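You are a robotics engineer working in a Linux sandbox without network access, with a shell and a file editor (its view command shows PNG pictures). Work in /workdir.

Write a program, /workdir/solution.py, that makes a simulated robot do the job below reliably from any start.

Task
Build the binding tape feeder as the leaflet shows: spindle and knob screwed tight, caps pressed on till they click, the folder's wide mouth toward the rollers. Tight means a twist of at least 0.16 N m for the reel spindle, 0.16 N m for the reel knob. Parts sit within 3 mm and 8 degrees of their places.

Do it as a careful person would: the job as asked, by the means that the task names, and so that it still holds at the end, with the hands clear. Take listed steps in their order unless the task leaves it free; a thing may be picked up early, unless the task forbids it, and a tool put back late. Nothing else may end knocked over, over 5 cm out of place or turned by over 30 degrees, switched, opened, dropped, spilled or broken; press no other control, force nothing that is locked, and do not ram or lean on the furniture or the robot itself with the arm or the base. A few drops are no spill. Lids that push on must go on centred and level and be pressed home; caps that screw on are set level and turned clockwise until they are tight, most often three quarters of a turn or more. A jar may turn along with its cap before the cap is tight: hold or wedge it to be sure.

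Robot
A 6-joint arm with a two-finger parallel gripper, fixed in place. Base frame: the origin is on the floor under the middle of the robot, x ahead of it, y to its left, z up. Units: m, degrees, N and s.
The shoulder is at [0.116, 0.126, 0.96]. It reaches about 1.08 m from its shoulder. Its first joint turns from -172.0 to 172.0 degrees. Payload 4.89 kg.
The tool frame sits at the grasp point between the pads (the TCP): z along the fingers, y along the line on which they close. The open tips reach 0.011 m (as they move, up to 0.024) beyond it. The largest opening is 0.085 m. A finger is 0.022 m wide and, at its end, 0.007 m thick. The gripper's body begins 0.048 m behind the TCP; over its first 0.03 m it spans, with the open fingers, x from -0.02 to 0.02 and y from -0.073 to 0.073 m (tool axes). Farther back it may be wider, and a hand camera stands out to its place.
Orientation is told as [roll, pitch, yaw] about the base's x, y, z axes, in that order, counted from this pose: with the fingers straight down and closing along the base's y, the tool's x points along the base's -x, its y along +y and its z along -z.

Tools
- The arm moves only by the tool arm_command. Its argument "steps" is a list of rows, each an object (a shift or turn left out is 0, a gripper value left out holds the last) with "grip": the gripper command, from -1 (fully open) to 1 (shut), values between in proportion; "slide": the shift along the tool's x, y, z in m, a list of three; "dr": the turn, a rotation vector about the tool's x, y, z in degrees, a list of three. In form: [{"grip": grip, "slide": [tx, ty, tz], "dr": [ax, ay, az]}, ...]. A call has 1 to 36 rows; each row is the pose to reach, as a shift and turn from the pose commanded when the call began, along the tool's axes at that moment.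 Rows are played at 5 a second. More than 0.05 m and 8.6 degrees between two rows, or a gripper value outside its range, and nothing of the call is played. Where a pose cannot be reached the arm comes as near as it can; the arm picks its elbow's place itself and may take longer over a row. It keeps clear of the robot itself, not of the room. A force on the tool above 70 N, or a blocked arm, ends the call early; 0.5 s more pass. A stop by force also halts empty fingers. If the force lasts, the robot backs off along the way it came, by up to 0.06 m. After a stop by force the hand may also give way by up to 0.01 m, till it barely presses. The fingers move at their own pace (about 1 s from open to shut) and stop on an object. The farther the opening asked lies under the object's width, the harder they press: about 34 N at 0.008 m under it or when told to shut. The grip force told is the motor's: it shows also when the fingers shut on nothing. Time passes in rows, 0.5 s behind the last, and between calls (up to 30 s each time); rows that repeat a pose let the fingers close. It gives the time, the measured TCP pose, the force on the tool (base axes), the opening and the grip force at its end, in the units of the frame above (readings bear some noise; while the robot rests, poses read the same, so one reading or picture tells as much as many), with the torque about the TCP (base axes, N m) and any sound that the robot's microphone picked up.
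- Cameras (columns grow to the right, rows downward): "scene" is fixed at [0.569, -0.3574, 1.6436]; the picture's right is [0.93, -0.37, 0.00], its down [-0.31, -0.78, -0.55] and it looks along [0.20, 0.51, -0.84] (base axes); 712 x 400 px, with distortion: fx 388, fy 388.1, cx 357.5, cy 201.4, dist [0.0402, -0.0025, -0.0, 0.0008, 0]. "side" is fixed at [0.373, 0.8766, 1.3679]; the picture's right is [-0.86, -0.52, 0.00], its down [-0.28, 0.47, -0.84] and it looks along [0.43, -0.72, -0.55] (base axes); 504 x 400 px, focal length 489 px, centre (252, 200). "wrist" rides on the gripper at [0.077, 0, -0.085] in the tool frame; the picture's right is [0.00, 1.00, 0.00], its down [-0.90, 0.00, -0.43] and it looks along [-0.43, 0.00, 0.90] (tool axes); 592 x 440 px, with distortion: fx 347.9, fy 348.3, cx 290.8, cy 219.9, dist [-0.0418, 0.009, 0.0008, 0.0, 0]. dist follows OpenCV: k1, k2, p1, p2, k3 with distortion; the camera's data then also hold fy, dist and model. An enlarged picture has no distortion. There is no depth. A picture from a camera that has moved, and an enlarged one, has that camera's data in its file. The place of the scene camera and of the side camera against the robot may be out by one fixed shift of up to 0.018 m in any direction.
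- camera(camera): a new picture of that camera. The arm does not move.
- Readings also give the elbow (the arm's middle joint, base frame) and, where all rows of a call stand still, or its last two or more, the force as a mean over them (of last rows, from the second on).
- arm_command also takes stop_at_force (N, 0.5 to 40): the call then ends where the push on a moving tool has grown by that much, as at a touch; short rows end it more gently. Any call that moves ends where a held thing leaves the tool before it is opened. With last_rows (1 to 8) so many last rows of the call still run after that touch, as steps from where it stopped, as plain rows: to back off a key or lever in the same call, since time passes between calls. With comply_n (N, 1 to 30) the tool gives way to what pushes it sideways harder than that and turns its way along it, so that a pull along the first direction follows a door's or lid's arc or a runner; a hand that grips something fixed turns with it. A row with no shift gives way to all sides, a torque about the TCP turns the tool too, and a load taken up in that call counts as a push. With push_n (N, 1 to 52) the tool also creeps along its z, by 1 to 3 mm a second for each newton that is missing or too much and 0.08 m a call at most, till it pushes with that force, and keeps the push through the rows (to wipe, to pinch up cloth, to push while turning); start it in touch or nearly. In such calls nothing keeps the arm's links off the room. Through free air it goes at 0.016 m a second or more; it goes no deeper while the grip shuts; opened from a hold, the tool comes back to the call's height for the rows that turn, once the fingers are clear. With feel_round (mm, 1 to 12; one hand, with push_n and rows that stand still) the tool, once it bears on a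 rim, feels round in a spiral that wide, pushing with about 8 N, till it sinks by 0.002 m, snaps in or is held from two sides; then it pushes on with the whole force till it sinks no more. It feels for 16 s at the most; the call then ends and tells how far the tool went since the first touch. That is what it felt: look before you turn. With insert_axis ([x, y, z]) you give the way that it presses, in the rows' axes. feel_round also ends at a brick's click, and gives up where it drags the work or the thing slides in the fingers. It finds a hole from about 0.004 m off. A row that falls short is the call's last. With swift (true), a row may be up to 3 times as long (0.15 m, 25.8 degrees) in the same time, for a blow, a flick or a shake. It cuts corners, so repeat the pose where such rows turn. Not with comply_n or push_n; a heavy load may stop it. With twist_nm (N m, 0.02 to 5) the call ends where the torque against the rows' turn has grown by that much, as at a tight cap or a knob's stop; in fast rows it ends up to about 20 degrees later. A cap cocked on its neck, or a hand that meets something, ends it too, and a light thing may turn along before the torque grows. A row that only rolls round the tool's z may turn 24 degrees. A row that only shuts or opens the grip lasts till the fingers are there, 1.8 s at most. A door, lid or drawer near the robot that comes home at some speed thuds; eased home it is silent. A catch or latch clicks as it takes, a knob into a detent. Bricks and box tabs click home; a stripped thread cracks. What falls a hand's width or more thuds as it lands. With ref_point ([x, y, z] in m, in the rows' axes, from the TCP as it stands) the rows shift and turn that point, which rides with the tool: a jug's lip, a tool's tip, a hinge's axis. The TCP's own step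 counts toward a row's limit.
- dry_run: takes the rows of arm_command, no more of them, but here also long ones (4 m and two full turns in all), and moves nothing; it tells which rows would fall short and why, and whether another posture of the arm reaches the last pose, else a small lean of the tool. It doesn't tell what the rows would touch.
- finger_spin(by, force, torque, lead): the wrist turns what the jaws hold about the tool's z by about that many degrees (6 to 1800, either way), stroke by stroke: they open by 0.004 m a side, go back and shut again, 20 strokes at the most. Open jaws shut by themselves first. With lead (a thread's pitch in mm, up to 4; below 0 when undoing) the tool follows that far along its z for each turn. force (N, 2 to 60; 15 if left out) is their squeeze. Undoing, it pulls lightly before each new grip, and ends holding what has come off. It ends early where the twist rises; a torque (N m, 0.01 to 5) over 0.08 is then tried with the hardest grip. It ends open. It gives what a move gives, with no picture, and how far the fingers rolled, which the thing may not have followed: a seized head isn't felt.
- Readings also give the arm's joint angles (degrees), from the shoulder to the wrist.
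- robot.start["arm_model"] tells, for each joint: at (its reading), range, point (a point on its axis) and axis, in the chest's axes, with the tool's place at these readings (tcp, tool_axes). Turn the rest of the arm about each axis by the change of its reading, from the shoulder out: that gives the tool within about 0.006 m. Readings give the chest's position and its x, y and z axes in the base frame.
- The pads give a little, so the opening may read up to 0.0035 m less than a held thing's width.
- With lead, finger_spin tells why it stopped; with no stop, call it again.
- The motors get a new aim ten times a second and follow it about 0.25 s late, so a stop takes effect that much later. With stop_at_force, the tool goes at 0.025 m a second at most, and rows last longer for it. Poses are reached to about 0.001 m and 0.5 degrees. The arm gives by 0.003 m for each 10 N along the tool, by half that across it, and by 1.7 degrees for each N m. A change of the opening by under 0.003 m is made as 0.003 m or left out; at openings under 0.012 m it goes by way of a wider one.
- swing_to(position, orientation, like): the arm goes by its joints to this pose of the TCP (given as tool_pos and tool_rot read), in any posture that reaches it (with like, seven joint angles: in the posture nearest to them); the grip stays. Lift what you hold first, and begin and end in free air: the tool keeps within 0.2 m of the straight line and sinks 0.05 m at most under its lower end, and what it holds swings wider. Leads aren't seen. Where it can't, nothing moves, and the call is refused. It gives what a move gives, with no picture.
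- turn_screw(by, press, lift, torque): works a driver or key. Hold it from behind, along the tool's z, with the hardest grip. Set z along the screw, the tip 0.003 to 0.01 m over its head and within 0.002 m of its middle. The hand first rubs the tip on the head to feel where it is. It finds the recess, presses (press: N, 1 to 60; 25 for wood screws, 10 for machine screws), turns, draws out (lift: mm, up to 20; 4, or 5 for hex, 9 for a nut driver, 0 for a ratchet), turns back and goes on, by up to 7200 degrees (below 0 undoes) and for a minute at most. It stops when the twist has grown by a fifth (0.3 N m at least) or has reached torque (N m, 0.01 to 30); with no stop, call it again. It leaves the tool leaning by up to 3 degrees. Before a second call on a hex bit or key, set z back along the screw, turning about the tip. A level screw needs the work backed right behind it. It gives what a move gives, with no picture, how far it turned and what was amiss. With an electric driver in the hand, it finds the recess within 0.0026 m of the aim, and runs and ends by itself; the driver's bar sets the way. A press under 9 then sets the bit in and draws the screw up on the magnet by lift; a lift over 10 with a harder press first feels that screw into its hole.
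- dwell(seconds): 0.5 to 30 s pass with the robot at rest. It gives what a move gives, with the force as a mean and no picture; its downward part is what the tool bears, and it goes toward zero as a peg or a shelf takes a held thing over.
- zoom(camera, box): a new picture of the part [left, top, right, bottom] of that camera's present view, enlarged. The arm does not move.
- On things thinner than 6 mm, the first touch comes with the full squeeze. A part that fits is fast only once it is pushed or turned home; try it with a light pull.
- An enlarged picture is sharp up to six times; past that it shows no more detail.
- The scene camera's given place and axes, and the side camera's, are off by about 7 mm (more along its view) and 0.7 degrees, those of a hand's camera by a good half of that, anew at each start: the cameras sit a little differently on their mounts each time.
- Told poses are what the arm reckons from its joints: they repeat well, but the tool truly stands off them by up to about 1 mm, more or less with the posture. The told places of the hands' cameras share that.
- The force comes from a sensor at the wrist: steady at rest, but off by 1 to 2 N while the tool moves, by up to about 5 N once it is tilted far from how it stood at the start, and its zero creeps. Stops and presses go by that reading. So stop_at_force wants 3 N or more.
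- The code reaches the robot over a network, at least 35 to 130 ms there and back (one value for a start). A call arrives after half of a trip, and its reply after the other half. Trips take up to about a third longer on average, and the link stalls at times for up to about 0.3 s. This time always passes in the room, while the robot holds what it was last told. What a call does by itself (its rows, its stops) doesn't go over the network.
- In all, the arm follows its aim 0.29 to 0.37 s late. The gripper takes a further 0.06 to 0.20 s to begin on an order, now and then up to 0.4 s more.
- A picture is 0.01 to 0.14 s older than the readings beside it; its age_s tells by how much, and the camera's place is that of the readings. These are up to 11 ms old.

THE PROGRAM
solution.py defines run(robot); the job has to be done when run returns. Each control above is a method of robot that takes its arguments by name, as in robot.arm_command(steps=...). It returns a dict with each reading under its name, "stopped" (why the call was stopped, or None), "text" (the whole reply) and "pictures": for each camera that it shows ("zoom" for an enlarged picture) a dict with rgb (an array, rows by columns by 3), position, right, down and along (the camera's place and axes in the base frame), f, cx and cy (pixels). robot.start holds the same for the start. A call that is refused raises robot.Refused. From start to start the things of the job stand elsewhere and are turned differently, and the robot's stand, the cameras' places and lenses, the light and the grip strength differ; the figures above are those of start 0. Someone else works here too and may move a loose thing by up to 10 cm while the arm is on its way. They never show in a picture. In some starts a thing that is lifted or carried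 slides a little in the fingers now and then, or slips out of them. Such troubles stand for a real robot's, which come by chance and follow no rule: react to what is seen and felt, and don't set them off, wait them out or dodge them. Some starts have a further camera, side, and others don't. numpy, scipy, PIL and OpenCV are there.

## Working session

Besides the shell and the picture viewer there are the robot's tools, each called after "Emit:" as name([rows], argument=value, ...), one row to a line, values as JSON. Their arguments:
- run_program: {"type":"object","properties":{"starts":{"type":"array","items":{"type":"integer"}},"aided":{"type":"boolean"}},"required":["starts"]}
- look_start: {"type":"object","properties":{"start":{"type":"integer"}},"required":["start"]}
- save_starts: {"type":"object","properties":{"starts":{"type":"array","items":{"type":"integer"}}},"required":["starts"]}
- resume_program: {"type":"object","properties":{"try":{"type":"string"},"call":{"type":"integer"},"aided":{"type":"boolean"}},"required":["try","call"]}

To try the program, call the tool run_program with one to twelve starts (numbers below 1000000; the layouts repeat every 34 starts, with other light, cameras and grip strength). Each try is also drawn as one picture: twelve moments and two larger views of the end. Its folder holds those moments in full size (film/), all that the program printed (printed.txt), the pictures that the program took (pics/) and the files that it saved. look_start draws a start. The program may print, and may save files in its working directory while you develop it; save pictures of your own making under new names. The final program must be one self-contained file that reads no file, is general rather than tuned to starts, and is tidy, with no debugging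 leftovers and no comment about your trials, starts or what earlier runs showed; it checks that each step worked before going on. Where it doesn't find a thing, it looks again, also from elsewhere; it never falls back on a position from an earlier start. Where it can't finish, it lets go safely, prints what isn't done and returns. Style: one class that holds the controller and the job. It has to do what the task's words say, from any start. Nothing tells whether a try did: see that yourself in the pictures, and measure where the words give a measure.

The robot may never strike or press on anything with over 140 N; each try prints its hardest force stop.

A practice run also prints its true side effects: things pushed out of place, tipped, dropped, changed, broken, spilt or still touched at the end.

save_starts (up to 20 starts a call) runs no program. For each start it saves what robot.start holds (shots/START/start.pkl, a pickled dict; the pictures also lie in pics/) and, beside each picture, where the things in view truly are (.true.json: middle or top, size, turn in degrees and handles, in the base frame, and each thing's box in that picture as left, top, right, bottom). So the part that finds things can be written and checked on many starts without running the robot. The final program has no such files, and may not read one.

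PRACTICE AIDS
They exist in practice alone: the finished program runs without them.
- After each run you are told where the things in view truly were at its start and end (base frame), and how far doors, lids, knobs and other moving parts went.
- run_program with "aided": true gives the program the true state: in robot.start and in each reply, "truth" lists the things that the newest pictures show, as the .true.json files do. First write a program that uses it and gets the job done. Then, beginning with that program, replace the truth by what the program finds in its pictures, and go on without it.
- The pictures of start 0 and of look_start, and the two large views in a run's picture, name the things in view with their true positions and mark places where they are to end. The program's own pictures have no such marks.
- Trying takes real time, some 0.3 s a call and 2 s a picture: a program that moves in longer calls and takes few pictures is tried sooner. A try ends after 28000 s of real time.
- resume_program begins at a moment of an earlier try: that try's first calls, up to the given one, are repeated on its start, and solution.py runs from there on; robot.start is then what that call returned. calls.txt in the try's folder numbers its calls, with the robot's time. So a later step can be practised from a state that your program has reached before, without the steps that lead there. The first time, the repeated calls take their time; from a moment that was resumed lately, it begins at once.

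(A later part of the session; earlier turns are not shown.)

```bash
cd /workdir && wc -l dev/core.py && sed -n 1,420p dev/core.py
```

```text
1280 dev/core.py
"""Builds the binding tape feeder, guided by the wrist camera and the wrist's force sensor.

Poses are 4 x 4 matrices in the robot's base frame, in metres. The tables of shapes are in mm.
"""

from collections import namedtuple
from copy import copy
from functools import lru_cache
from itertools import compress, product
from operator import itemgetter

import cv2
import numpy as np
from scipy.spatial import ConvexHull
from scipy.spatial.transform import Rotation

MM = 0.001
DEGREE = np.pi / 180
UP = np.array([0.0, 0.0, 1.0])
score = itemgetter(0)


# ---------------------------------------------------------------------------------- geometry

def pose_at(position=(0, 0, 0), roll=0.0, pitch=0.0, yaw=0.0):
    pose = np.eye(4)
    pose[:3, :3] = Rotation.from_euler("xyz", [roll, pitch, yaw], degrees=True).as_matrix()
    pose[:3, 3] = position
    return pose


def shifted(pose, shift, turn=(0, 0, 0), pivot=(0, 0, 0)):
    """The pose turned by a rotation vector about a pivot, then shifted; all in outer axes."""
    motion = pose_at(np.add(pivot, shift))
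    motion[:3, :3] = Rotation.from_rotvec(turn).as_matrix()
    return motion @ pose_at(np.negative(pivot)) @ pose


def place(pose, points):
    return np.asarray(points) @ pose[:3, :3].T + pose[:3, 3]


def inverse(pose):
    return np.linalg.inv(pose)


def apart(first, second):
    """The level distance between two poses."""
    return np.linalg.norm(first[:2, 3] - second[:2, 3])


def yaw_of(pose):
    return np.degrees(np.arctan2(pose[1, 0], pose[0, 0]))


def tilt_of(pose):
    return np.degrees(np.arccos(np.clip(pose[2, 2], -1, 1)))


def ring(radius, z, at=(0, 0), sides=32, phase=0.0):
    angles = (np.arange(sides) + phase) * 2 * np.pi / sides
    return np.c_[at[0] + radius * np.cos(angles), at[1] + radius * np.sin(angles), [z] * sides]


def turned(*profile, at=(0, 0)):
    """The corners of a round convex solid, from the (radius, height) pairs of its profile."""
    sides = 64 if profile[0][0] > 20 else 32
    return np.vstack([ring(radius, z, at, sides) for radius, z in profile])


def rim(xs, ys, z, rounding):
    """A level rectangle with rounded corners, as a closed line."""
    arcs = np.split(ring(rounding, z, sides=36, phase=0.5), 4)
    centres = [(xs[1], ys[1]), (xs[0], ys[1]), (xs[0], ys[0]), (xs[1], ys[0])]
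    return np.vstack([arc + (x - rounding * np.sign(arc[:, 0].mean()),
                             y - rounding * np.sign(arc[:, 1].mean()), 0)
                      for arc, (x, y) in zip(arcs, centres)])


def block(xs, ys, zs, rounding=0.0):
    """The corners of a box, its upright edges rounded if asked."""
    return np.vstack([rim(xs, ys, z, rounding) for z in zs])


def slab_rim(inset, z):
    return rim((inset - 110, 110 - inset), (inset - 57.5, 57.5 - inset), z, 20 - inset)


def slot(x, radius, top):
    """A cross-section of the folder's funnel: upright, with round ends, standing on its plate."""
    across, up, _ = ring(radius, 0, sides=16).T
    return np.vstack([np.c_[[x] * 16, across, up + z] for z in (24 + radius, top - radius)])


class Shape:
    """A thing as convex solids, with points along the edges that a camera can see on it.

    Marks are closed level lines on the foot or on an upward face, such as the rim of a hole.
    """

    def __init__(self, solids, marks=(), spacing=2.0):
        self.corners = np.unique(np.vstack(solids).round(6), axis=0) * MM
        self.solids, edges = [], []
        for corners in solids:
            hull = ConvexHull(np.unique(np.round(corners, 6), axis=0) * MM)
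            middle = hull.points.mean(0)
            self.solids.append((np.unique(hull.equations.round(7), axis=0), middle,
                                np.linalg.norm(hull.points - middle, axis=1).max()))
            for face, neighbours in enumerate(hull.neighbors):
                for corner, other in enumerate(neighbours):
                    planes = hull.equations[[face, other]]
                    bend = planes[0, :3] @ planes[1, :3]
                    if face < other and bend < 0.9999:
                        ends = hull.points[np.delete(hull.simplices[face], corner)]
                        edges.append((*ends, planes, bend < 0.5))
        for line in marks:
            planes = np.array([[0, 0, 1 if line[0, 2] else -1, -line[0, 2] * MM]] * 2)
            edges += [(a * MM, b * MM, planes, True) for a, b in zip(line, np.roll(line, 1, 0))]
        samples = []
        for start, end, planes, sharp in edges:
            length = np.linalg.norm(end - start)
            count = int(np.ceil(length / (spacing * MM)))
            samples += [(start + (end - start) * (k + 0.5) / count, (end - start) / length,
                         planes, sharp, length / count) for k in range(count)]
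        self.points, self.tangents, self.planes, self.sharp, self.lengths = map(
            np.array, zip(*samples))
        self.radius = np.hypot(*self.points[:, :2].T).max()
        self.height = self.points[:, 2].max()
        self.middle = np.average(self.points, 0, self.lengths) * UP

    def joined(self, other, offset):
        """This shape with another one added at an offset."""
        def moved(planes):
            return planes - (planes[..., :3] @ offset)[..., None] * [0, 0, 0, 1]

        both = copy(self)
        both.solids = self.solids + [(moved(planes), middle + offset, size)
                                     for planes, middle, size in other.solids]
        both.points = np.vstack([self.points, other.points + offset])
        both.planes = np.vstack([self.planes, moved(other.planes)])
        for name in ("tangents", "sharp", "lengths"):
            setattr(both, name, np.concatenate([getattr(self, name), getattr(other, name)]))
        return both

    def hides(self, points, eye, margin):
        """Which points (own frame) lie behind the solids, grown by the margin, for this eye."""
        hidden = np.zeros(len(points), bool)
        rays = (eye - points) / np.linalg.norm(eye - points, axis=1)[:, None]
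        for planes, middle, size in self.solids:
            if (planes[:, :3] @ eye + planes[:, 3]).max() < 0.01:
                continue    # the camera's own housing
            miss = np.linalg.norm(np.cross(rays, middle - eye), axis=1)
            near = ~hidden & (miss < size + 2 * abs(margin))
            rate = (eye - points[near]) @ planes[:, :3].T + 1e-12
            crossing = (margin - points[near] @ planes[:, :3].T - planes[:, 3]) / rate
            enter = np.where(rate < 0, crossing, 0).max(1, initial=0)
            hidden[near] = enter < np.where(rate > 0, crossing, 1).min(1, initial=1)
        return hidden

    def distance(self, points):
        """About how far the nearest of the points (own frame) is from the solids."""
        return min((points @ planes[:, :3].T + planes[:, 3]).max(1).min(initial=1.0)
                   for planes, _, _ in self.solids)

    def tops(self, points):
        """How high the solids stand at each point of the ground plan (own frame)."""
        heights = np.zeros(len(points))
        for planes, middle, size in self.solids:
            near = np.linalg.norm((points - middle)[:, :2], axis=1) < size
            roofs = planes[planes[:, 2] > -0.01]
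            limits = -(points[near, :2] @ roofs[:, :2].T + roofs[:, 3]) / roofs[:, 2].clip(1e-6)
            heights[near] = np.maximum(heights[near], limits.min(1))
        return heights

    def edges_seen(self, eye):
        """The indices of the edge points that show from this eye (own frame)."""
        facing = self.planes[:, :, :3] @ eye + self.planes[:, :, 3] > 0
        index = np.flatnonzero((facing[:, 0] != facing[:, 1]) | (self.sharp & facing.any(1)))
        return index[~self.hides(self.points[index], eye, -0.1 * MM)]


# ------------------------------------------------------------------------------------ things

# Colours as log(red / green), log(blue / green), log(brightness), each with its spread.
PURPLE = (0.24, 0.29, 5.1), (0.11, 0.11, 0.8)
GREEN = (-0.17, -0.14, 4.6), (0.08, 0.08, 0.8)
STEEL = (0.02, -0.04, 4.9), (0.07, 0.08, 0.7)
BLACK = (0.01, -0.02, 3.7), (0.10, 0.10, 0.5)
WHITE = (0.01, -0.01, 5.4), (0.06, 0.07, 0.5)
BLUE = (-0.31, 0.15, 5.0), (0.12, 0.10, 0.7)
NAVY = (0.0, 0.17, 3.9), (0.10, 0.11, 0.6)
RED = (1.0, -0.07, 4.4), (0.30, 0.15, 0.8)
YELLOW = (0.19, -1.15, 4.6), (0.12, 0.35, 0.8)

STUD, PIN_A, PIN_B, PEG = (-52, 0), (40, -24), (28, 26), (85, 8)
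BASE_LENGTH, BASE_TOP = 220 * MM, 14 * MM
MAT, TRAY_RIM = 5 * MM, 8 * MM     # a tray's mat over the table, its rim over the mat
BASE = Shape(
    [np.vstack([slab_rim(inset, z) for inset, z in
                ((1.5, 2), (0.4, 2.5), (0, 3.5), (0, 12.5), (0.4, 13.55), (1.5, 14))]),
     block((81.2, 88.8), (4.2, 11.8), (14, 33.9)), turned((3, 14), (3, 24.6), (2, 25.6), at=STUD)]
    + [turned((6, 14), (6, 38), at=pin) for pin in (PIN_A, PIN_B)]
    + [turned((3, 38), (3, 69.5), (1.9, 71.5), at=pin) for pin in (PIN_A, PIN_B)],
    marks=[slab_rim(0.4, 13.55), ring(2, 25.6, STUD), ring(1.9, 71.5, PIN_A), ring(1.9, 71.5, PIN_B)],
    spacing=4)

# A part's width between the jaws, and the heights above its foot between which they may hold it.
Part = namedtuple("Part", "name colour width low high shape")
SPINDLE = Part("spindle", STEEL, 26, 6, 15, Shape(
    [turned((12.8, 0), (13, 15)), turned((5, 15), (5, 62.7), (4.2, 63.5)),
     turned((3, 63.5), (3, 73), (2, 74))], [ring(3.3, 0)]))
BUSH = Part("bush", RED, 24, 1.5, 8, Shape(
    [turned((12, 0), (12, 7.4), (11.4, 8))], [ring(5.4, 8), ring(12, 7.4)]))
LOWER_DISC = Part("lower disc", WHITE, 24, 5, 20, Shape(
    [turned((52, 0.3), (52, 2.3)), turned((12, 2.3), (12, 20), (9, 23))], [ring(5.3, 23)]))
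ROLL = Part("tape roll", NAVY, 58, 4, 20, Shape(
    [turned((28.9, 0), (28.9, 20))], [ring(12.6, 20), ring(14.2, 20)]))
UPPER_DISC = Part("upper disc", BLUE, 24, 4, 14.5, Shape(
    [turned((52, 0.3), (52, 2.3)), turned((12, 2.3), (12, 14.3), (11.3, 15))],
    [ring(5.3, 15), ring(11.8, 14.5)]))
KNOB = Part("knob", BLACK, 30, 3, 15, Shape(
    [turned((14.1, 0), (14.9, 0.9), (14.3, 13), (12.7, 16), (9, 17))], [ring(3.3, 0)]))
ROLLER = Part("roller", STEEL, 18, 8, 26, Shape(
    [turned((9.4, 0.2), (9.5, 1.6)), turned((8, 1.6), (8, 24.5)), turned((9.4, 24.5), (9.4, 25.8))],
    [ring(3.3, 26), ring(3.3, 0)]))
CAP = Part("cap", YELLOW, 14, 2, 9, Shape(
    [turned((7, 0), (7, 9), (5, 10.1), (2, 10.9))], [ring(7, 9), ring(3.2, 0)]))
FOLDER = Part("folder", STEEL, 16.8, 5, 22, Shape(
    [block((-8.4, 8.4), (-8.4, 8.4), (0, 22), 2), block((-19.9, 23.9), (-8.3, 8.3), (22.1, 23.9)),
     np.vstack([slot(-22, 5.2, 49), slot(-7, 5, 43), slot(16, 2.2, 33.5)]),
     np.vstack([slot(4, 3.1, 36.3), slot(26, 2.2, 34)])]))
PARTS = SPINDLE, BUSH, LOWER_DISC, ROLL, UPPER_DISC, KNOB, ROLLER, CAP, FOLDER
REVERSIBLE = BUSH, ROLL, ROLLER
FOLDER_BY_ITS_ENDS = FOLDER._replace(width=48, low=24, high=34)
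# What the base may be drawn by.
HANDLES = {PIN_B: Part("post", PURPLE, 12, 19, 38, None), STUD: Part("stud", STEEL, 6, 16, 25, None)}

# The leaflet's steps: where on the base, the heights of that post's top and of the part's seat.
Step = namedtuple("Step", "part site top seat fixing")
STEPS = [
    Step(SPINDLE, STUD, 25.6, 14, "screw"),
    Step(BUSH, STUD, 88, 29, None),
    Step(LOWER_DISC, STUD, 88, 37, None),
    Step(ROLL, STUD, 88, 39.4, None),
    Step(UPPER_DISC, STUD, 88, 60, None),
    Step(KNOB, STUD, 88, 77.5, "screw"),
    Step(ROLLER, PIN_A, 71.5, 38, None),
    Step(ROLLER, PIN_B, 71.5, 38, None),
    Step(CAP, PIN_A, 71.5, 65.4, "press"),
    Step(CAP, PIN_B, 71.5, 65.4, "press"),
    Step(FOLDER, PEG, 34, 14, None),
]


@lru_cache(maxsize=None)
def resting_poses(part, fallen):
    """The poses in which a part may stand, or lie if it has fallen, over the origin."""
    tilts = [(0, 0)]
    if fallen and part is FOLDER:
        tilts = [(roll, 0) for roll in (-90, -25, 25, 90)]
        tilts += [(0, pitch) for pitch in (-90, -60, -25, 25, 60, 90)]
    elif fallen:
        tilts = [(0, pitch) for pitch in (15, 30, 50, 70, 90, 100, 115, 180)
                 if pitch <= 90 or part not in REVERSIBLE]
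    poses = []
    for roll, pitch in tilts:
        for yaw in range(0, 360, 12) if pitch % 180 or part is FOLDER else [0]:
            pose = pose_at(roll=roll, pitch=pitch, yaw=yaw)
            x, y, _ = place(pose, part.shape.middle)
            poses.append(shifted(pose, (-x, -y, -place(pose, part.shape.corners)[:, 2].min())))
    return poses


# ------------------------------------------------------------------------------------ vision

def camera_pose(picture):
    axes = np.array([picture["right"], picture["down"], picture["along"]], float).T
    pose = pose_at(picture["position"])
    pose[:3, :3] = Rotation.from_matrix(axes).as_matrix()
    return pose


def likeness(tones, colour):
    """For each pixel's tone, from 0 to 1, how well it matches the colour."""
    mean, spread = colour
    return np.float32(np.exp(-0.5 * (((tones - mean) / spread) ** 2).sum(-1)))


class View:
    """A picture with the true pose of its camera and the things that may block its sight."""

    BINS = 12

    def __init__(self, picture, eye, cast, blockers):
        rgb = np.asarray(picture["rgb"], np.float32)
        self.size = np.array(rgb.shape[1::-1])
        self.focal = np.array([picture["f"], picture.get("fy", picture["f"])])
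        self.centre = np.array([picture["cx"], picture["cy"]])
        self.distortion = picture.get("dist")
        self.eye = eye
        self.blockers = list(blockers)
        red, green, blue = cv2.split(np.log(cv2.GaussianBlur(rgb, (0, 0), 1.0) + 8))
        self.tone = np.dstack([red - green, blue - green, (red + green + blue) / 3]) - cast
        soft = cv2.GaussianBlur(np.sqrt(rgb), (0, 0), 1.0)
        self.slopes = [cv2.Sobel(soft, -1, *order, scale=1 / 8) for order in ((1, 0), (0, 1))]
        self.grain = max(0.03, np.percentile(np.linalg.norm(self.slopes[0], axis=2), 60))
        self.responses = None

    def project(self, points):
        local = (np.asarray(points) - self.eye[:3, 3]) @ self.eye[:3, :3]
        flat = local[..., :2] / np.maximum(local[..., 2:], MM)
        if self.distortion is not None:
            k1, k2, p1, p2, k3 = self.distortion
            square = (flat ** 2).sum(-1, keepdims=True)
            near = np.minimum(square, 1.5)
            skew = np.array([p2, p1])
            flat = (flat * (1 + near * (k1 + near * (k2 + near * k3)) + 2 * (flat @ skew)[..., None])
                    + near * skew)
        return flat * self.focal + self.centre

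    def pixel_size(self, point):
        return (point - self.eye[:3, 3]) @ self.eye[:3, 2] / self.focal[0]

    def frames(self, pixels):
        return ((pixels > 3) & (pixels < self.size - 4)).all(-1)

    def shows(self, points):
        """Which points are in the picture and behind no blocker."""
        shown = self.frames(self.project(points))
        for shape, pose in self.blockers:
            back = inverse(pose)
            shown[shown] = ~shape.hides(place(back, points[shown]), place(back, self.eye[:3, 3]),
                                        0.8 * MM)
        return shown

    def lookup(self, image, pixels, *channel):
        column, row = np.moveaxis(np.clip(pixels + 0.5, 0, self.size - 1).astype(int), -1, 0)
        return image[(row, column, *channel)]

    def outline(self, shape, pose):
        """The shape's visible edge points, their normals in the picture and their weights."""
        index = shape.edges_seen(place(inverse(pose), self.eye[:3, 3]))
        points = place(pose, shape.points[index])
        along = (self.project(points + 0.1 * MM * shape.tangents[index] @ pose[:3, :3].T)
                 - self.project(points))
        length = np.linalg.norm(along, axis=1) + 1e-9
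        return points, along[:, ::-1] * [1, -1] / length[:, None], length * shape.lengths[index]

    def edges_near(self, pixels, normals, span):
        """The offset along each normal to the clearest edge within the span, and its clarity."""
        steps = np.arange(-np.ceil(span) - 0.5, np.ceil(span) + 0.6, 0.5)
        probes = np.float32(pixels[:, None] + steps[:, None] * normals[:, None])
        gx, gy = (cv2.remap(slope, probes, None, cv2.INTER_CUBIC) for slope in self.slopes)
        nx, ny = normals.T[:, :, None, None]
        across = np.linalg.norm(gx * nx + gy * ny, axis=2)
        along = np.linalg.norm(gx * ny - gy * nx, axis=2)
        left, mid, right = across[:, :-2], across[:, 1:-1], across[:, 2:]
        peaks = (mid >= left) & (mid > right) & (mid > 1.5 * along[:, 1:-1])
        best = (peaks * mid * np.exp(-0.5 * (steps[1:-1] / span) ** 2)).argmax(1)
        pick = np.arange(len(best)), best
        bend = np.minimum(left[pick] - 2 * mid[pick] + right[pick], -1e-9)
        offsets = steps[1:-1][best] + 0.25 * np.clip((left[pick] - right[pick]) / bend, -1, 1)
        return offsets, peaks[pick] * np.clip((mid[pick] / self.grain - 1.5) / 3, 0, 1)

    def edge_maps(self):
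        """For each direction, how clear an edge of that direction runs next to each pixel."""
        if self.responses is None:
            gx, gy = self.slopes
            maps = []
            for angle in np.arange(self.BINS) * np.pi / self.BINS:
                nx, ny = np.float32([np.cos(angle), np.sin(angle)])
                across = np.linalg.norm(gx * nx + gy * ny, axis=2)
                along = np.linalg.norm(gx * ny - gy * nx, axis=2)
                clarity = np.maximum(across - 1.5 * along - self.grain, 0)
                maps.append(cv2.dilate(clarity / (clarity + 3 * self.grain), np.ones((3, 3))))
            self.responses = np.dstack(maps)
        return self.responses

    def rate(self, shape, pose, shifts):
        """How well the shape's edges match the picture at each shift of the pose."""
        points, normals, weights = self.outline(shape, pose)
        chosen = np.searchsorted(np.cumsum(weights), np.linspace(0.01, 0.99, 64) * weights.sum())
        bins = np.round(np.arctan2(*normals[chosen].T[::-1]) * self.BINS / np.pi).astype(int)
        pixels = self.project(points[chosen] + shifts[:, None])
        return (self.lookup(self.edge_maps(), pixels, bins % self.BINS) * self.frames(pixels)).mean(1)

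    def support(self, shape, pose):
        """The share of the shape's edges in sight that the picture bears out."""
        points, normals, weights = self.outline(shape, pose)
        shown = self.shows(points)
        if weights[shown].sum() < 0.2 * weights.sum():
            return 0.0
        slack = max(1.0, 0.5 * MM / self.pixel_size(pose[:3, 3]))
        offsets, clarity = self.edges_near(self.project(points[shown]), normals[shown], slack)
        return np.average(clarity * (abs(offsets) <= slack), weights=weights[shown])

    def belief(self, part, pose):
        """From 0 to 1, how well the edges in sight and the colour speak for the part there."""
        points, _, weights = self.outline(part.shape, pose)
        shown = self.shows(points)
        if shown.sum() < 8:
            return 0.0
        mask = np.zeros(self.size[::-1], np.uint8)
        cv2.fillConvexPoly(mask, cv2.convexHull(np.int32(self.project(points[shown]))), 1)
        tint = likeness(self.tone[mask > 0], part.colour).mean()
        in_sight = np.average(shown, weights=weights)
        return self.support(part.shape, pose) * min(1, tint / 0.22) * min(1, in_sight / 0.7)

    def patches(self, colour, z, least_area, bridge=0.01):
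        """Level rectangles (pose, sides) round the patches of a colour, the largest first."""
        cell = 2.5 * MM
        xs, ys = (np.arange(-0.6, 0.6, cell) + middle for middle in self.eye[:2, 3])
        pixels = self.project(np.dstack([*np.meshgrid(xs, ys), np.full((len(ys), len(xs)), z)]))
        mask = np.uint8(self.lookup(likeness(self.tone, colour), pixels) * self.frames(pixels) > 0.2)
        mask = cv2.morphologyEx(mask, cv2.MORPH_OPEN, np.ones((2, 2)))
        _, labels = cv2.connectedComponents(cv2.dilate(mask, np.ones([int(bridge / cell) | 1] * 2)))
        areas = np.bincount(labels[mask > 0], minlength=1) * cell ** 2
        found = []
        for label in np.argsort(-areas)[:np.count_nonzero(areas > least_area)]:
            rows, columns = np.nonzero((labels == label) & (mask > 0))
```

```bash
cd /workdir && sed -n 420,860p dev/core.py
```

```text
            rows, columns = np.nonzero((labels == label) & (mask > 0))
            (x, y), sides, yaw = cv2.minAreaRect(np.float32(np.c_[xs[columns], ys[rows]]) / MM)
            pose = pose_at((x * MM, y * MM, z), yaw=yaw + 90 * (sides[0] < sides[1]))
            found.append((pose, np.sort(sides)[::-1] * MM))
        return found

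    def search(self, part, rests, grid, count):
        """The likeliest poses of a part, from the poses in which it may rest and the grid's spots."""
        shape = part.shape
        width = int(1.5 * shape.radius / self.pixel_size(grid.mean(0))) | 1
        share = cv2.blur(likeness(self.tone, part.colour), (width, width))
        tiles = np.floor(grid / (0.1, 0.1, 0.02)) @ [1, 100, 10000]
        candidates = []
        for rest in rests:
            pixels = self.project(grid + place(rest, shape.middle))
            tint = np.minimum(self.lookup(share, pixels) * self.frames(pixels) / 0.25, 1)
            for tile in np.unique(tiles[tint > 0.2]):
                chosen = (tiles == tile) & (tint > 0.2)
                spots = grid[chosen]
                rates = self.rate(shape, shifted(rest, spots.mean(0)), spots - spots.mean(0))
                rates *= 0.5 + 0.5 * tint[chosen]
                candidates += [(rates[k], rest, spots[k]) for k in np.argsort(-rates)[:12]]
        best = []
        for _, rest, spot in sorted(candidates, key=score, reverse=True):
            pose = shifted(rest, spot)
            if all(apart(pose, other) > 0.5 * shape.radius
                   or abs(pose[:3, :3] - other[:3, :3]).max() > 0.7 for other in best):
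                best.append(pose)
                if len(best) == count:
                    break
        return best


def fit(views, shape, pose, give, spans, axes=np.eye(3), camera_give=(0, 0, 0, 0, 0, 0)):
    """Moves the pose till the shape's edges lie on those in the pictures.

    give tells how far the pose may be out along and about the axes (mm, degrees), spans how
    far to look for edges in each round (mm). With camera_give, the views' common error on the
    camera's mount is fitted as well, and their eyes are corrected.
    """
    units = np.tile([MM] * 3 + [DEGREE] * 3, 2)
    freedom = np.r_[give, camera_give] * units
    moved = np.zeros(12)
    for span in spans:
        rows, gaps, trust = [np.zeros((0, 12))], [[]], [[]]
        middle = place(pose, shape.middle)
        for view in views:
            points, normals, weights = view.outline(shape, pose)
            shown = view.shows(points)
            if shown.sum() < 8:
                continue
            points, normals, weights = points[shown], normals[shown], weights[shown]
            pixels = view.project(points)
            reach = max(1.5, span * MM / view.pixel_size(pose[:3, 3]))
            offsets, clarity = view.edges_near(pixels, normals, reach)
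            slope = np.stack([((view.project(points + step) - pixels) * normals).sum(1)
                              for step in np.eye(3) * 1e-5], 1) / 1e-5
            lens, eye = view.eye[:3, :3], view.eye[:3, 3]
            scatter = 0.3 * reach
            rows.append(np.c_[slope @ axes, np.cross(points - middle, slope) @ axes, -slope @ lens,
                              -np.cross(points - eye, slope) @ lens] * freedom / scatter)
            gaps.append(offsets / scatter)
            trust.append(40 * clarity * weights ** 0.5 / (weights ** 0.5).sum())
        rows, gaps, trust = np.vstack(rows), np.concatenate(gaps), np.concatenate(trust)
        step, weights = np.zeros(12), trust / (1 + gaps ** 2 / 4)
        for _ in range(8):
            step = np.linalg.solve(rows.T * weights @ rows + np.eye(12),
                                   rows.T @ (weights * gaps) - moved)
            weights = trust / (1 + (gaps - rows @ step) ** 2)
        moved += step
        step *= freedom
        pose = shifted(pose, axes @ step[:3], axes @ step[3:6], middle)
        for view in views:
            view.eye = view.eye @ shifted(np.eye(4), step[6:9], step[9:])
    return pose


# ------------------------------------------------------------------------------------- robot

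FINGERS_DOWN = np.diag([-1.0, 1.0, -1.0, 1.0])
SHOULDER = np.array([0.06, 0.0, 0.96])
MOST_STRETCH = 0.80     # from the shoulder to the wrist; the straight arm has 0.817
MOST_ROLL = 160         # of the last joint, either way
PITCHES = -35, 55       # how far the hand may lean with its camera below, and with it on top
FULL_OPENING = 0.085
JAW_ROOM = 18           # mm that the jaws open wider than a part to take it
FREE_HEIGHT = 0.11      # above the table, where the fingertips clear every part
FIRM_TWIST, LEAST_TWIST = 0.26, 0.18    # N m, aimed at and accepted; 0.16 counts as tight
MOST_TRIES = 8


def tool_at(position=(0, 0, 0), roll=0.0, pitch=0.0, yaw=0.0):
    return pose_at(position, roll, pitch, yaw) @ FINGERS_DOWN


def heading(tool):
    """The first joint's angle at this pose of the tool."""
    wrist = tool[:3, 3] - 0.242 * tool[:3, 2] - SHOULDER
    return np.degrees(np.arctan2(wrist[1], wrist[0])
                      - np.arcsin(min(1.0, 0.134 / np.hypot(*wrist[:2]))))


def wrist_at(tool):
    """Where the forearm ends at this pose of the tool."""
    side = pose_at(yaw=heading(tool))[:3, 1]
    link = np.cross(tool[:3, 2], side)
    return tool[:3, 3] - 0.242 * tool[:3, 2] - 0.1 * link / np.linalg.norm(link) - 0.134 * side


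def overreach(tool):
    """How much farther than is comfortable the arm has to stretch for this pose."""
    return np.linalg.norm(wrist_at(tool) - SHOULDER) - MOST_STRETCH


def leans_too_far(tool):
    below, on_top = np.radians(np.add(PITCHES, (-1, 1)))
    return tool[2, 0] < np.sin(below) or -tool[2, 2] < np.cos(on_top)


def angles_of(tool):
    """Roll, pitch and yaw of the tool, the yaw within the last joint's turn."""
    roll, pitch, yaw = Rotation.from_matrix((tool @ FINGERS_DOWN)[:3, :3]).as_euler("xyz", True)
    return np.array([roll, pitch, (yaw - heading(tool) + 180) % 360 - 180 + heading(tool)])


def wrist_roll(tool):
    return angles_of(tool)[2] - heading(tool)


def tip_length(gap):
    """How far the fingertips reach beyond the TCP at this opening."""
    return 0.011 + 0.94 * (np.sqrt(0.05715 ** 2 - (gap / 2 - 0.0049) ** 2) - 0.04304)


@lru_cache(maxsize=None)
def hand(gap):
    """The gripper and its camera in the tool frame, at an opening in whole mm."""
    tip, half = tip_length(gap * MM) / MM, gap / 2
    solids = [block((-38, 38), (-73, 73), (-240, -48)), block((20, 100), (-25, 25), (-125, -90))]
    for side in (-1, 1):
        for depth, thickness, start, end in ((11, 8, 0, 15), (11, 14, 15, 34), (18, 38, 34, 72)):
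            solids.append(block((-depth, depth), sorted((side * half, side * (half + thickness))),
                                (tip - end, tip - start)))
    return Shape(solids, spacing=20)


class Setback(Exception):
    """A step didn't work; it may be tried again."""


class FeederBuilder:
    """The controller and the job."""

    def __init__(self, robot):
        self.robot = robot
        self.held = None            # the part in the hand,
        self.in_hand = None         # its pose in the tool frame,
        self.grasp = None           # the tool's pose when it was taken
        self.first_support = 0.0    # and how well the picture then bore it out
        self.last_seen = None       # where the part in work was last seen or let go
        self.heard = ""
        self.take(robot.start)
        self.aim = self.tool
        self.lens = robot.camera(camera="wrist")["pictures"]["wrist"]
        self.mount = inverse(self.tool) @ camera_pose(self.lens)
        self.cast = np.zeros(3)
        self.base, self.built = None, BASE
        self.trays, self.loose, self.done = [], [], []
        self.tries = 0

    # ---- moving

    def take(self, reply):
        """Notes a reply's readings and tells whether the call was stopped."""
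        self.reply = reply
        self.tool = tool_at(reply["tool_pos"], *reply["tool_rot"])
        self.gap = reply["finger_gap"]
        self.heard += str(reply.get("heard") or "")
        if reply.get("stopped"):
            self.aim = self.tool
        if self.held and self.gap < (self.held.width - 5) * MM:
            name, self.held, self.last_seen = self.held.name, None, self.tool
            raise Setback(f"the {name} slipped out of the fingers")
        return bool(reply.get("stopped"))

    def follow(self, path, **options):
        """Takes the tool through the poses; tells whether it was stopped on the way."""
        while path:
            steps = [inverse(self.aim) @ pose for pose in path[:36]]
            turns = Rotation.from_matrix([step[:3, :3] for step in steps])
            count = max(1, np.count_nonzero(np.cumsum(turns.magnitude() > 125 * DEGREE) == 0))
            rows = [{"slide": step[:3, 3].tolist(), "dr": turn.tolist()}
                    for step, turn in zip(steps[:count], turns.as_rotvec(degrees=True))]
            reply = self.robot.arm_command(steps=rows, **options)
            self.aim, path = path[count - 1], path[count:]
            if self.take(reply):
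                return True
        return False

    def way_to(self, goal, pace):
        """The poses on the way to the goal, kept within the arm's reach."""
        first, last = (np.r_[pose[:3, 3], angles_of(pose)] for pose in (self.aim, goal))
        count = np.ceil(max(np.linalg.norm((last - first)[:3]) / pace,
                            np.linalg.norm((last - first)[3:]) / 7, 1e-6))
        path = [tool_at(row[:3], *row[3:]) for row in np.linspace(first, last, int(count) + 1)[1:]]
        return [shifted(pose, -max(0, overreach(pose) - 0.008) * pose_at(yaw=heading(pose))[:3, 0])
                for pose in path]

    def move(self, goal, pace=0.04):
        return self.follow(self.way_to(goal, pace))

    def feel_to(self, goal, force, pace=0.005):
        """Moves slowly to the goal, in one call; tells whether it met this force on the way."""
        pace = max(pace, np.linalg.norm((goal - self.aim)[:3, 3]) / 35)
        return self.follow(self.way_to(goal, pace), stop_at_force=force)

    def lowest(self, tool):
        """The height of the lowest point of the hand and what it holds, at this pose."""
        points = hand(round(self.gap / MM)).corners
        if self.held:
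            points = np.vstack([points, place(self.in_hand, self.held.shape.corners)])
        return place(tool, points)[:, 2].min()

    def lifted(self, tool):
        """The pose, raised as far as it takes to clear everything on the table."""
        if self.base is None:
            return tool
        return shifted(tool, max(0, self.table + FREE_HEIGHT - self.lowest(tool)) * UP)

    def rise(self):
        """Goes straight up into free air; a held part that is stuck is let go."""
        goal = self.lifted(self.aim)
        if (goal - self.aim)[2, 3] < 2 * MM:
            return
        if not self.held:
            self.move(goal, 0.02)
        elif self.feel_to(goal, 6) and self.feel_to(goal, 6):
            name = self.held.name
            self.let_go()
            raise Setback(f"the {name} doesn't lift")

    def travel(self, goal):
        """Goes up, over whatever stands on the way, and feels its way down to the goal."""
        self.rise()
        path = [self.lifted(pose) for pose in self.way_to(goal, 0.025 if self.held else 0.04)]
        over = self.lifted(goal)
        if self.follow(path + [over]) or ((over - goal)[2, 3] > MM and self.feel_to(goal, 6)):
            raise Setback("the arm was stopped on its way")

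    def settle_aim(self):
        """Commands the present aim outright, since a stopped call leaves it slightly unsure."""
        angles = (angles_of(self.aim) + 180) % 360 - 180
        self.take(self.robot.swing_to(position=self.aim[:3, 3].tolist(),
                                      orientation=angles.tolist(), like=self.reply["joint angles"]))

    def roll(self, degrees, **options):
        """Turns the tool about its own axis, clockwise from above for positive degrees."""
        turns = np.linspace(0, degrees, int(abs(degrees) / 20) + 2)[1:].tolist()
        reply = self.robot.arm_command(steps=[{"dr": [0, 0, turn]} for turn in turns], **options)
        self.aim = self.aim @ pose_at(yaw=degrees)
        return self.take(reply)

    def jaws(self, opening):
        grip = float(np.clip(1 - 2 * opening / FULL_OPENING, -1, 1))
        self.take(self.robot.arm_command(steps=[{"grip": grip}, {"grip": grip}]))

    def let_go(self):
        """Opens the jaws a little, rises, and opens them fully."""
        self.held = None
        self.jaws(self.gap + 11 * MM)
        self.rise()
        self.jaws(FULL_OPENING)

    # ---- looking

    @property
    def table(self):
        return self.base[2, 3]

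    def ground(self, points):
        """The height of the table, a tray or the feeder at each point of the ground plan."""
        heights = self.table + self.built.tops(place(inverse(self.base), points))
        for tray, sides in self.trays:
            inside = (abs(place(inverse(tray), points)[:, :2]) < sides / 2).all(1)
            heights[inside] = heights[inside].clip(tray[2, 3])
        return heights

    def seat_of(self, step, height=None):
        """The pose of a step's part on its seat, or at another height (mm) on its post."""
        return self.base @ pose_at(np.r_[step.site, step.seat if height is None else height] * MM)

    def view(self, points=None, margin=0.01):
        """A wrist picture; enlarged on the points, if there are any."""
        if points is None:
            picture = self.robot.camera(camera="wrist")["pictures"]["wrist"]
        else:
            local = place(inverse(self.tool @ self.mount), points)
            depth = np.maximum(local[:, 2:], 0.02)
            size = np.array(self.lens["rgb"].shape[1::-1])
            low, high = (np.clip(pick((local[:, :2] + pad) / depth, axis=0) * self.lens["f"]
                                 + (self.lens["cx"], self.lens["cy"]), 0, size)
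                         for pick, pad in ((np.min, -margin), (np.max, margin)))
            half = size / 2 * np.clip(((high - low) / size).max(), 0.2, 0.9)
            middle = np.clip((low + high) / 2, half, size - half)
            box = np.r_[middle - half, middle + half].tolist()
            picture = self.robot.zoom(camera="wrist", box=box)["pictures"]["zoom"]
        blockers = [(hand(round(self.gap / MM)), self.tool)]
        if self.held:
            blockers.append((self.held.shape, self.tool @ self.in_hand))
        return View(picture, self.tool @ self.mount, self.cast, blockers)

    def view_of_parts(self, points=None, margin=0.01):
        """A view in which the feeder, as far as it is built, only blocks the sight."""
        view = self.view(points, margin)
        view.blockers.append((self.built, self.base))
        return view

    def look_at(self, point, height=0.21, yaw=0, pitch=0):
        """Points the camera at the point from this height, leaning out as far as reach needs."""
        bearing = np.degrees(np.arctan2(point[1], point[0] - SHOULDER[0]))
        for lean in range(pitch, -50, -5):
            tool = pose_at(pitch=lean, yaw=bearing) @ tool_at(yaw=yaw)
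            eye = tool @ self.mount
            tool[:3, 3] = point + eye[:3, 2] * height / eye[2, 2] - eye[:3, 3]
            if overreach(tool) < 0:
                return self.travel(tool)
        raise Setback("a place to look from is out of reach")

    # ---- the base

    def fit_base(self, view, guess, give, spans):
        """Fits the base, as far as it is built, to one view; returns the support and the pose."""
        pose = fit([view], self.built, guess, give, spans)
        return view.support(self.built, pose), pose

    def spot_base(self, view, rough=False):
        """The base's pose anywhere in the view, or None. If rough, its size tells its height."""
        eye = view.eye[:3, 3]
        level = eye[2] - 0.5 if self.base is None else self.table + BASE_TOP
        fits = [(0.0, None)]
        for rectangle, sides in view.patches(PURPLE, level, 0.002, 0.03)[:3]:
            if self.base is None:
                rectangle[:3, 3] = eye + (rectangle[:3, 3] - eye) * BASE_LENGTH / sides[0]
            for turn in (0, 180):
                guess = rectangle @ pose_at(-BASE_TOP * UP, yaw=turn)
                fits += [self.fit_base(view, guess, (10, 10, 10 * rough, 0, 0, 5), spans)
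                         for spans in ((12, 8, 5, 3, 2, 1), (5, 4, 3, 2, 1.5, 1))]
        support, pose = max(fits, key=score)
        return pose if support > 0.5 else None

    def base_shows(self):
        """Looks for the base in a wide view from here; tells whether it was found."""
        pose = self.spot_base(self.view(), rough=self.base is None)
        if pose is not None:
            self.base = pose
        return pose is not None

    def find_base(self):
        """Finds the base in a wide view, looking from further places till it shows."""
        if self.base is not None:
            for yaw, height in ((0, 0.3), (-60, 0.3), (60, 0.4)):
                self.look_at(self.base[:3, 3], height, yaw)
                if self.base_shows():
                    return
        for bearing in (10, -25, 45, -60, 80):
            self.travel(pose_at(SHOULDER, yaw=bearing + 4 * self.tries)
                        @ tool_at((0.57, 0, 0.24), pitch=-8))
            if self.base_shows():
                return
        raise Setback("the base isn't to be seen")

    def track_base(self):
        """Measures the base anew from here; tells whether it still stands as it did."""
        before = self.base
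        view = self.view(place(before, BASE.corners))
        support, pose = max((self.fit_base(view, before, (3, 3, 0, 0, 0, 2), spans)
                             for spans in ((1, 0.6, 0.5), (6, 4, 2, 1, 0.6, 0.5))), key=score)
        if support > 0.5:
            self.base = pose
        elif not self.base_shows():
            self.find_base()
        return support > 0.5 and abs(place(pose, BASE.corners)
                                     - place(before, BASE.corners)).max() < 4 * MM

    def calibrate(self):
        """Learns how the camera sits on its mount, and its colour cast, from views of the base."""
        views, poses = [], []
        for height, yaw, pitch in ((0.33, 0, 0), (0.21, -135, 0), (0.21, -45, 0), (0.21, 45, 0),
                                   (0.21, 135, 0), (0.17, 0, -30)):
            self.look_at(self.base[:3, 3] + BASE_TOP * UP, height + 0.005 * self.tries, yaw, pitch)
            views.append(self.view(place(self.base, BASE.corners), 0.015))
            poses.append(self.spot_base(views[-1], rough=True))
            if poses[-1] is None:
                raise Setback("the base is no longer where it was")
        # First the one shift of the camera that brings the sightings together, then all at once.
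        terms = np.vstack([np.c_[-view.eye[:3, :3], np.eye(3)] for view in views])
        shift, position = np.split(np.linalg.lstsq(
            terms, np.concatenate([pose[:3, 3] for pose in poses]), rcond=None)[0], 2)
        told = views[0].eye
        for view in views:
            view.eye = view.eye @ pose_at(shift)
        pose = fit(views, BASE, pose_at(position, yaw=yaw_of(poses[0])), (3, 3, 3, 0.2, 0.2, 1),
                   (3, 2, 1.5, 1, 1, 0.7, 0.7, 0.5, 0.5), camera_give=(4, 4, 4, 0.6, 0.6, 0.6))
        self.note("calib", np.array([view.support(BASE, pose) for view in views]), pose, pose[:2, 2] / DEGREE, shift / MM, (inverse(told) @ views[0].eye)[:3, 3] / MM, Rotation.from_matrix((inverse(told) @ views[0].eye)[:3, :3]).as_rotvec(degrees=True))
        if min(view.support(BASE, pose) for view in views) < 0.55:
            raise Setback("the views of the base don't agree")
        self.base = pose_at(pose[:3, 3], yaw=yaw_of(pose))
        self.mount = self.mount @ inverse(told) @ views[0].eye
        tones = views[0].lookup(views[0].tone, views[0].project(place(pose, ring(40, 14) * MM)))
        self.cast = self.cast + (np.median(tones, 0) - PURPLE[0]) * [1, 1, 0]

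    def draw_base_in(self):
        """Draws the base nearer, if the hand can't stand upright over all the places left."""
        for _ in range(6):
            excess, site = max((overreach(tool_at(self.seat_of(step, step.top + 45)[:3, 3])),
                                step.site) for step in STEPS[len(self.done):])
            if excess < 0.003:
                return
            site = STUD if site == STUD and not self.done else PIN_B
            grasp = self.plan_grasp(HANDLES[site], self.base @ pose_at(np.r_[site, 0] * MM), 45, 0.01)
            if grasp is None:
                break
            self.travel(self.lifted(grasp))
            if not self.track_base():
                continue
            self.jaws((HANDLES[site].width + JAW_ROOM) * MM)
            if not self.feel_to(grasp, 6):
                self.jaws(0)
                self.feel_to(shifted(grasp, (-1.1 * excess - 0.008, 0, 0)), 25)
                self.base = shifted(self.base, (self.tool - grasp)[:3, 3] * [1, 1, 0])
            self.let_go()
            self.find_base()
            self.note("drawn", site, excess, self.base[:3, 3] / MM, yaw_of(self.base))
        raise Setback("the base stays out of reach")

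    # ---- the loose parts

    def sightings(self, view, part, around, radius, fallen=False):
        """Where the view shows this part loose near a point, as (belief, pose) pairs."""
        steps = np.arange(-radius, radius, 2.5 * view.pixel_size(around))
        grid = np.dstack(np.meshgrid(steps, steps, [0.0])).reshape(-1, 3)
```

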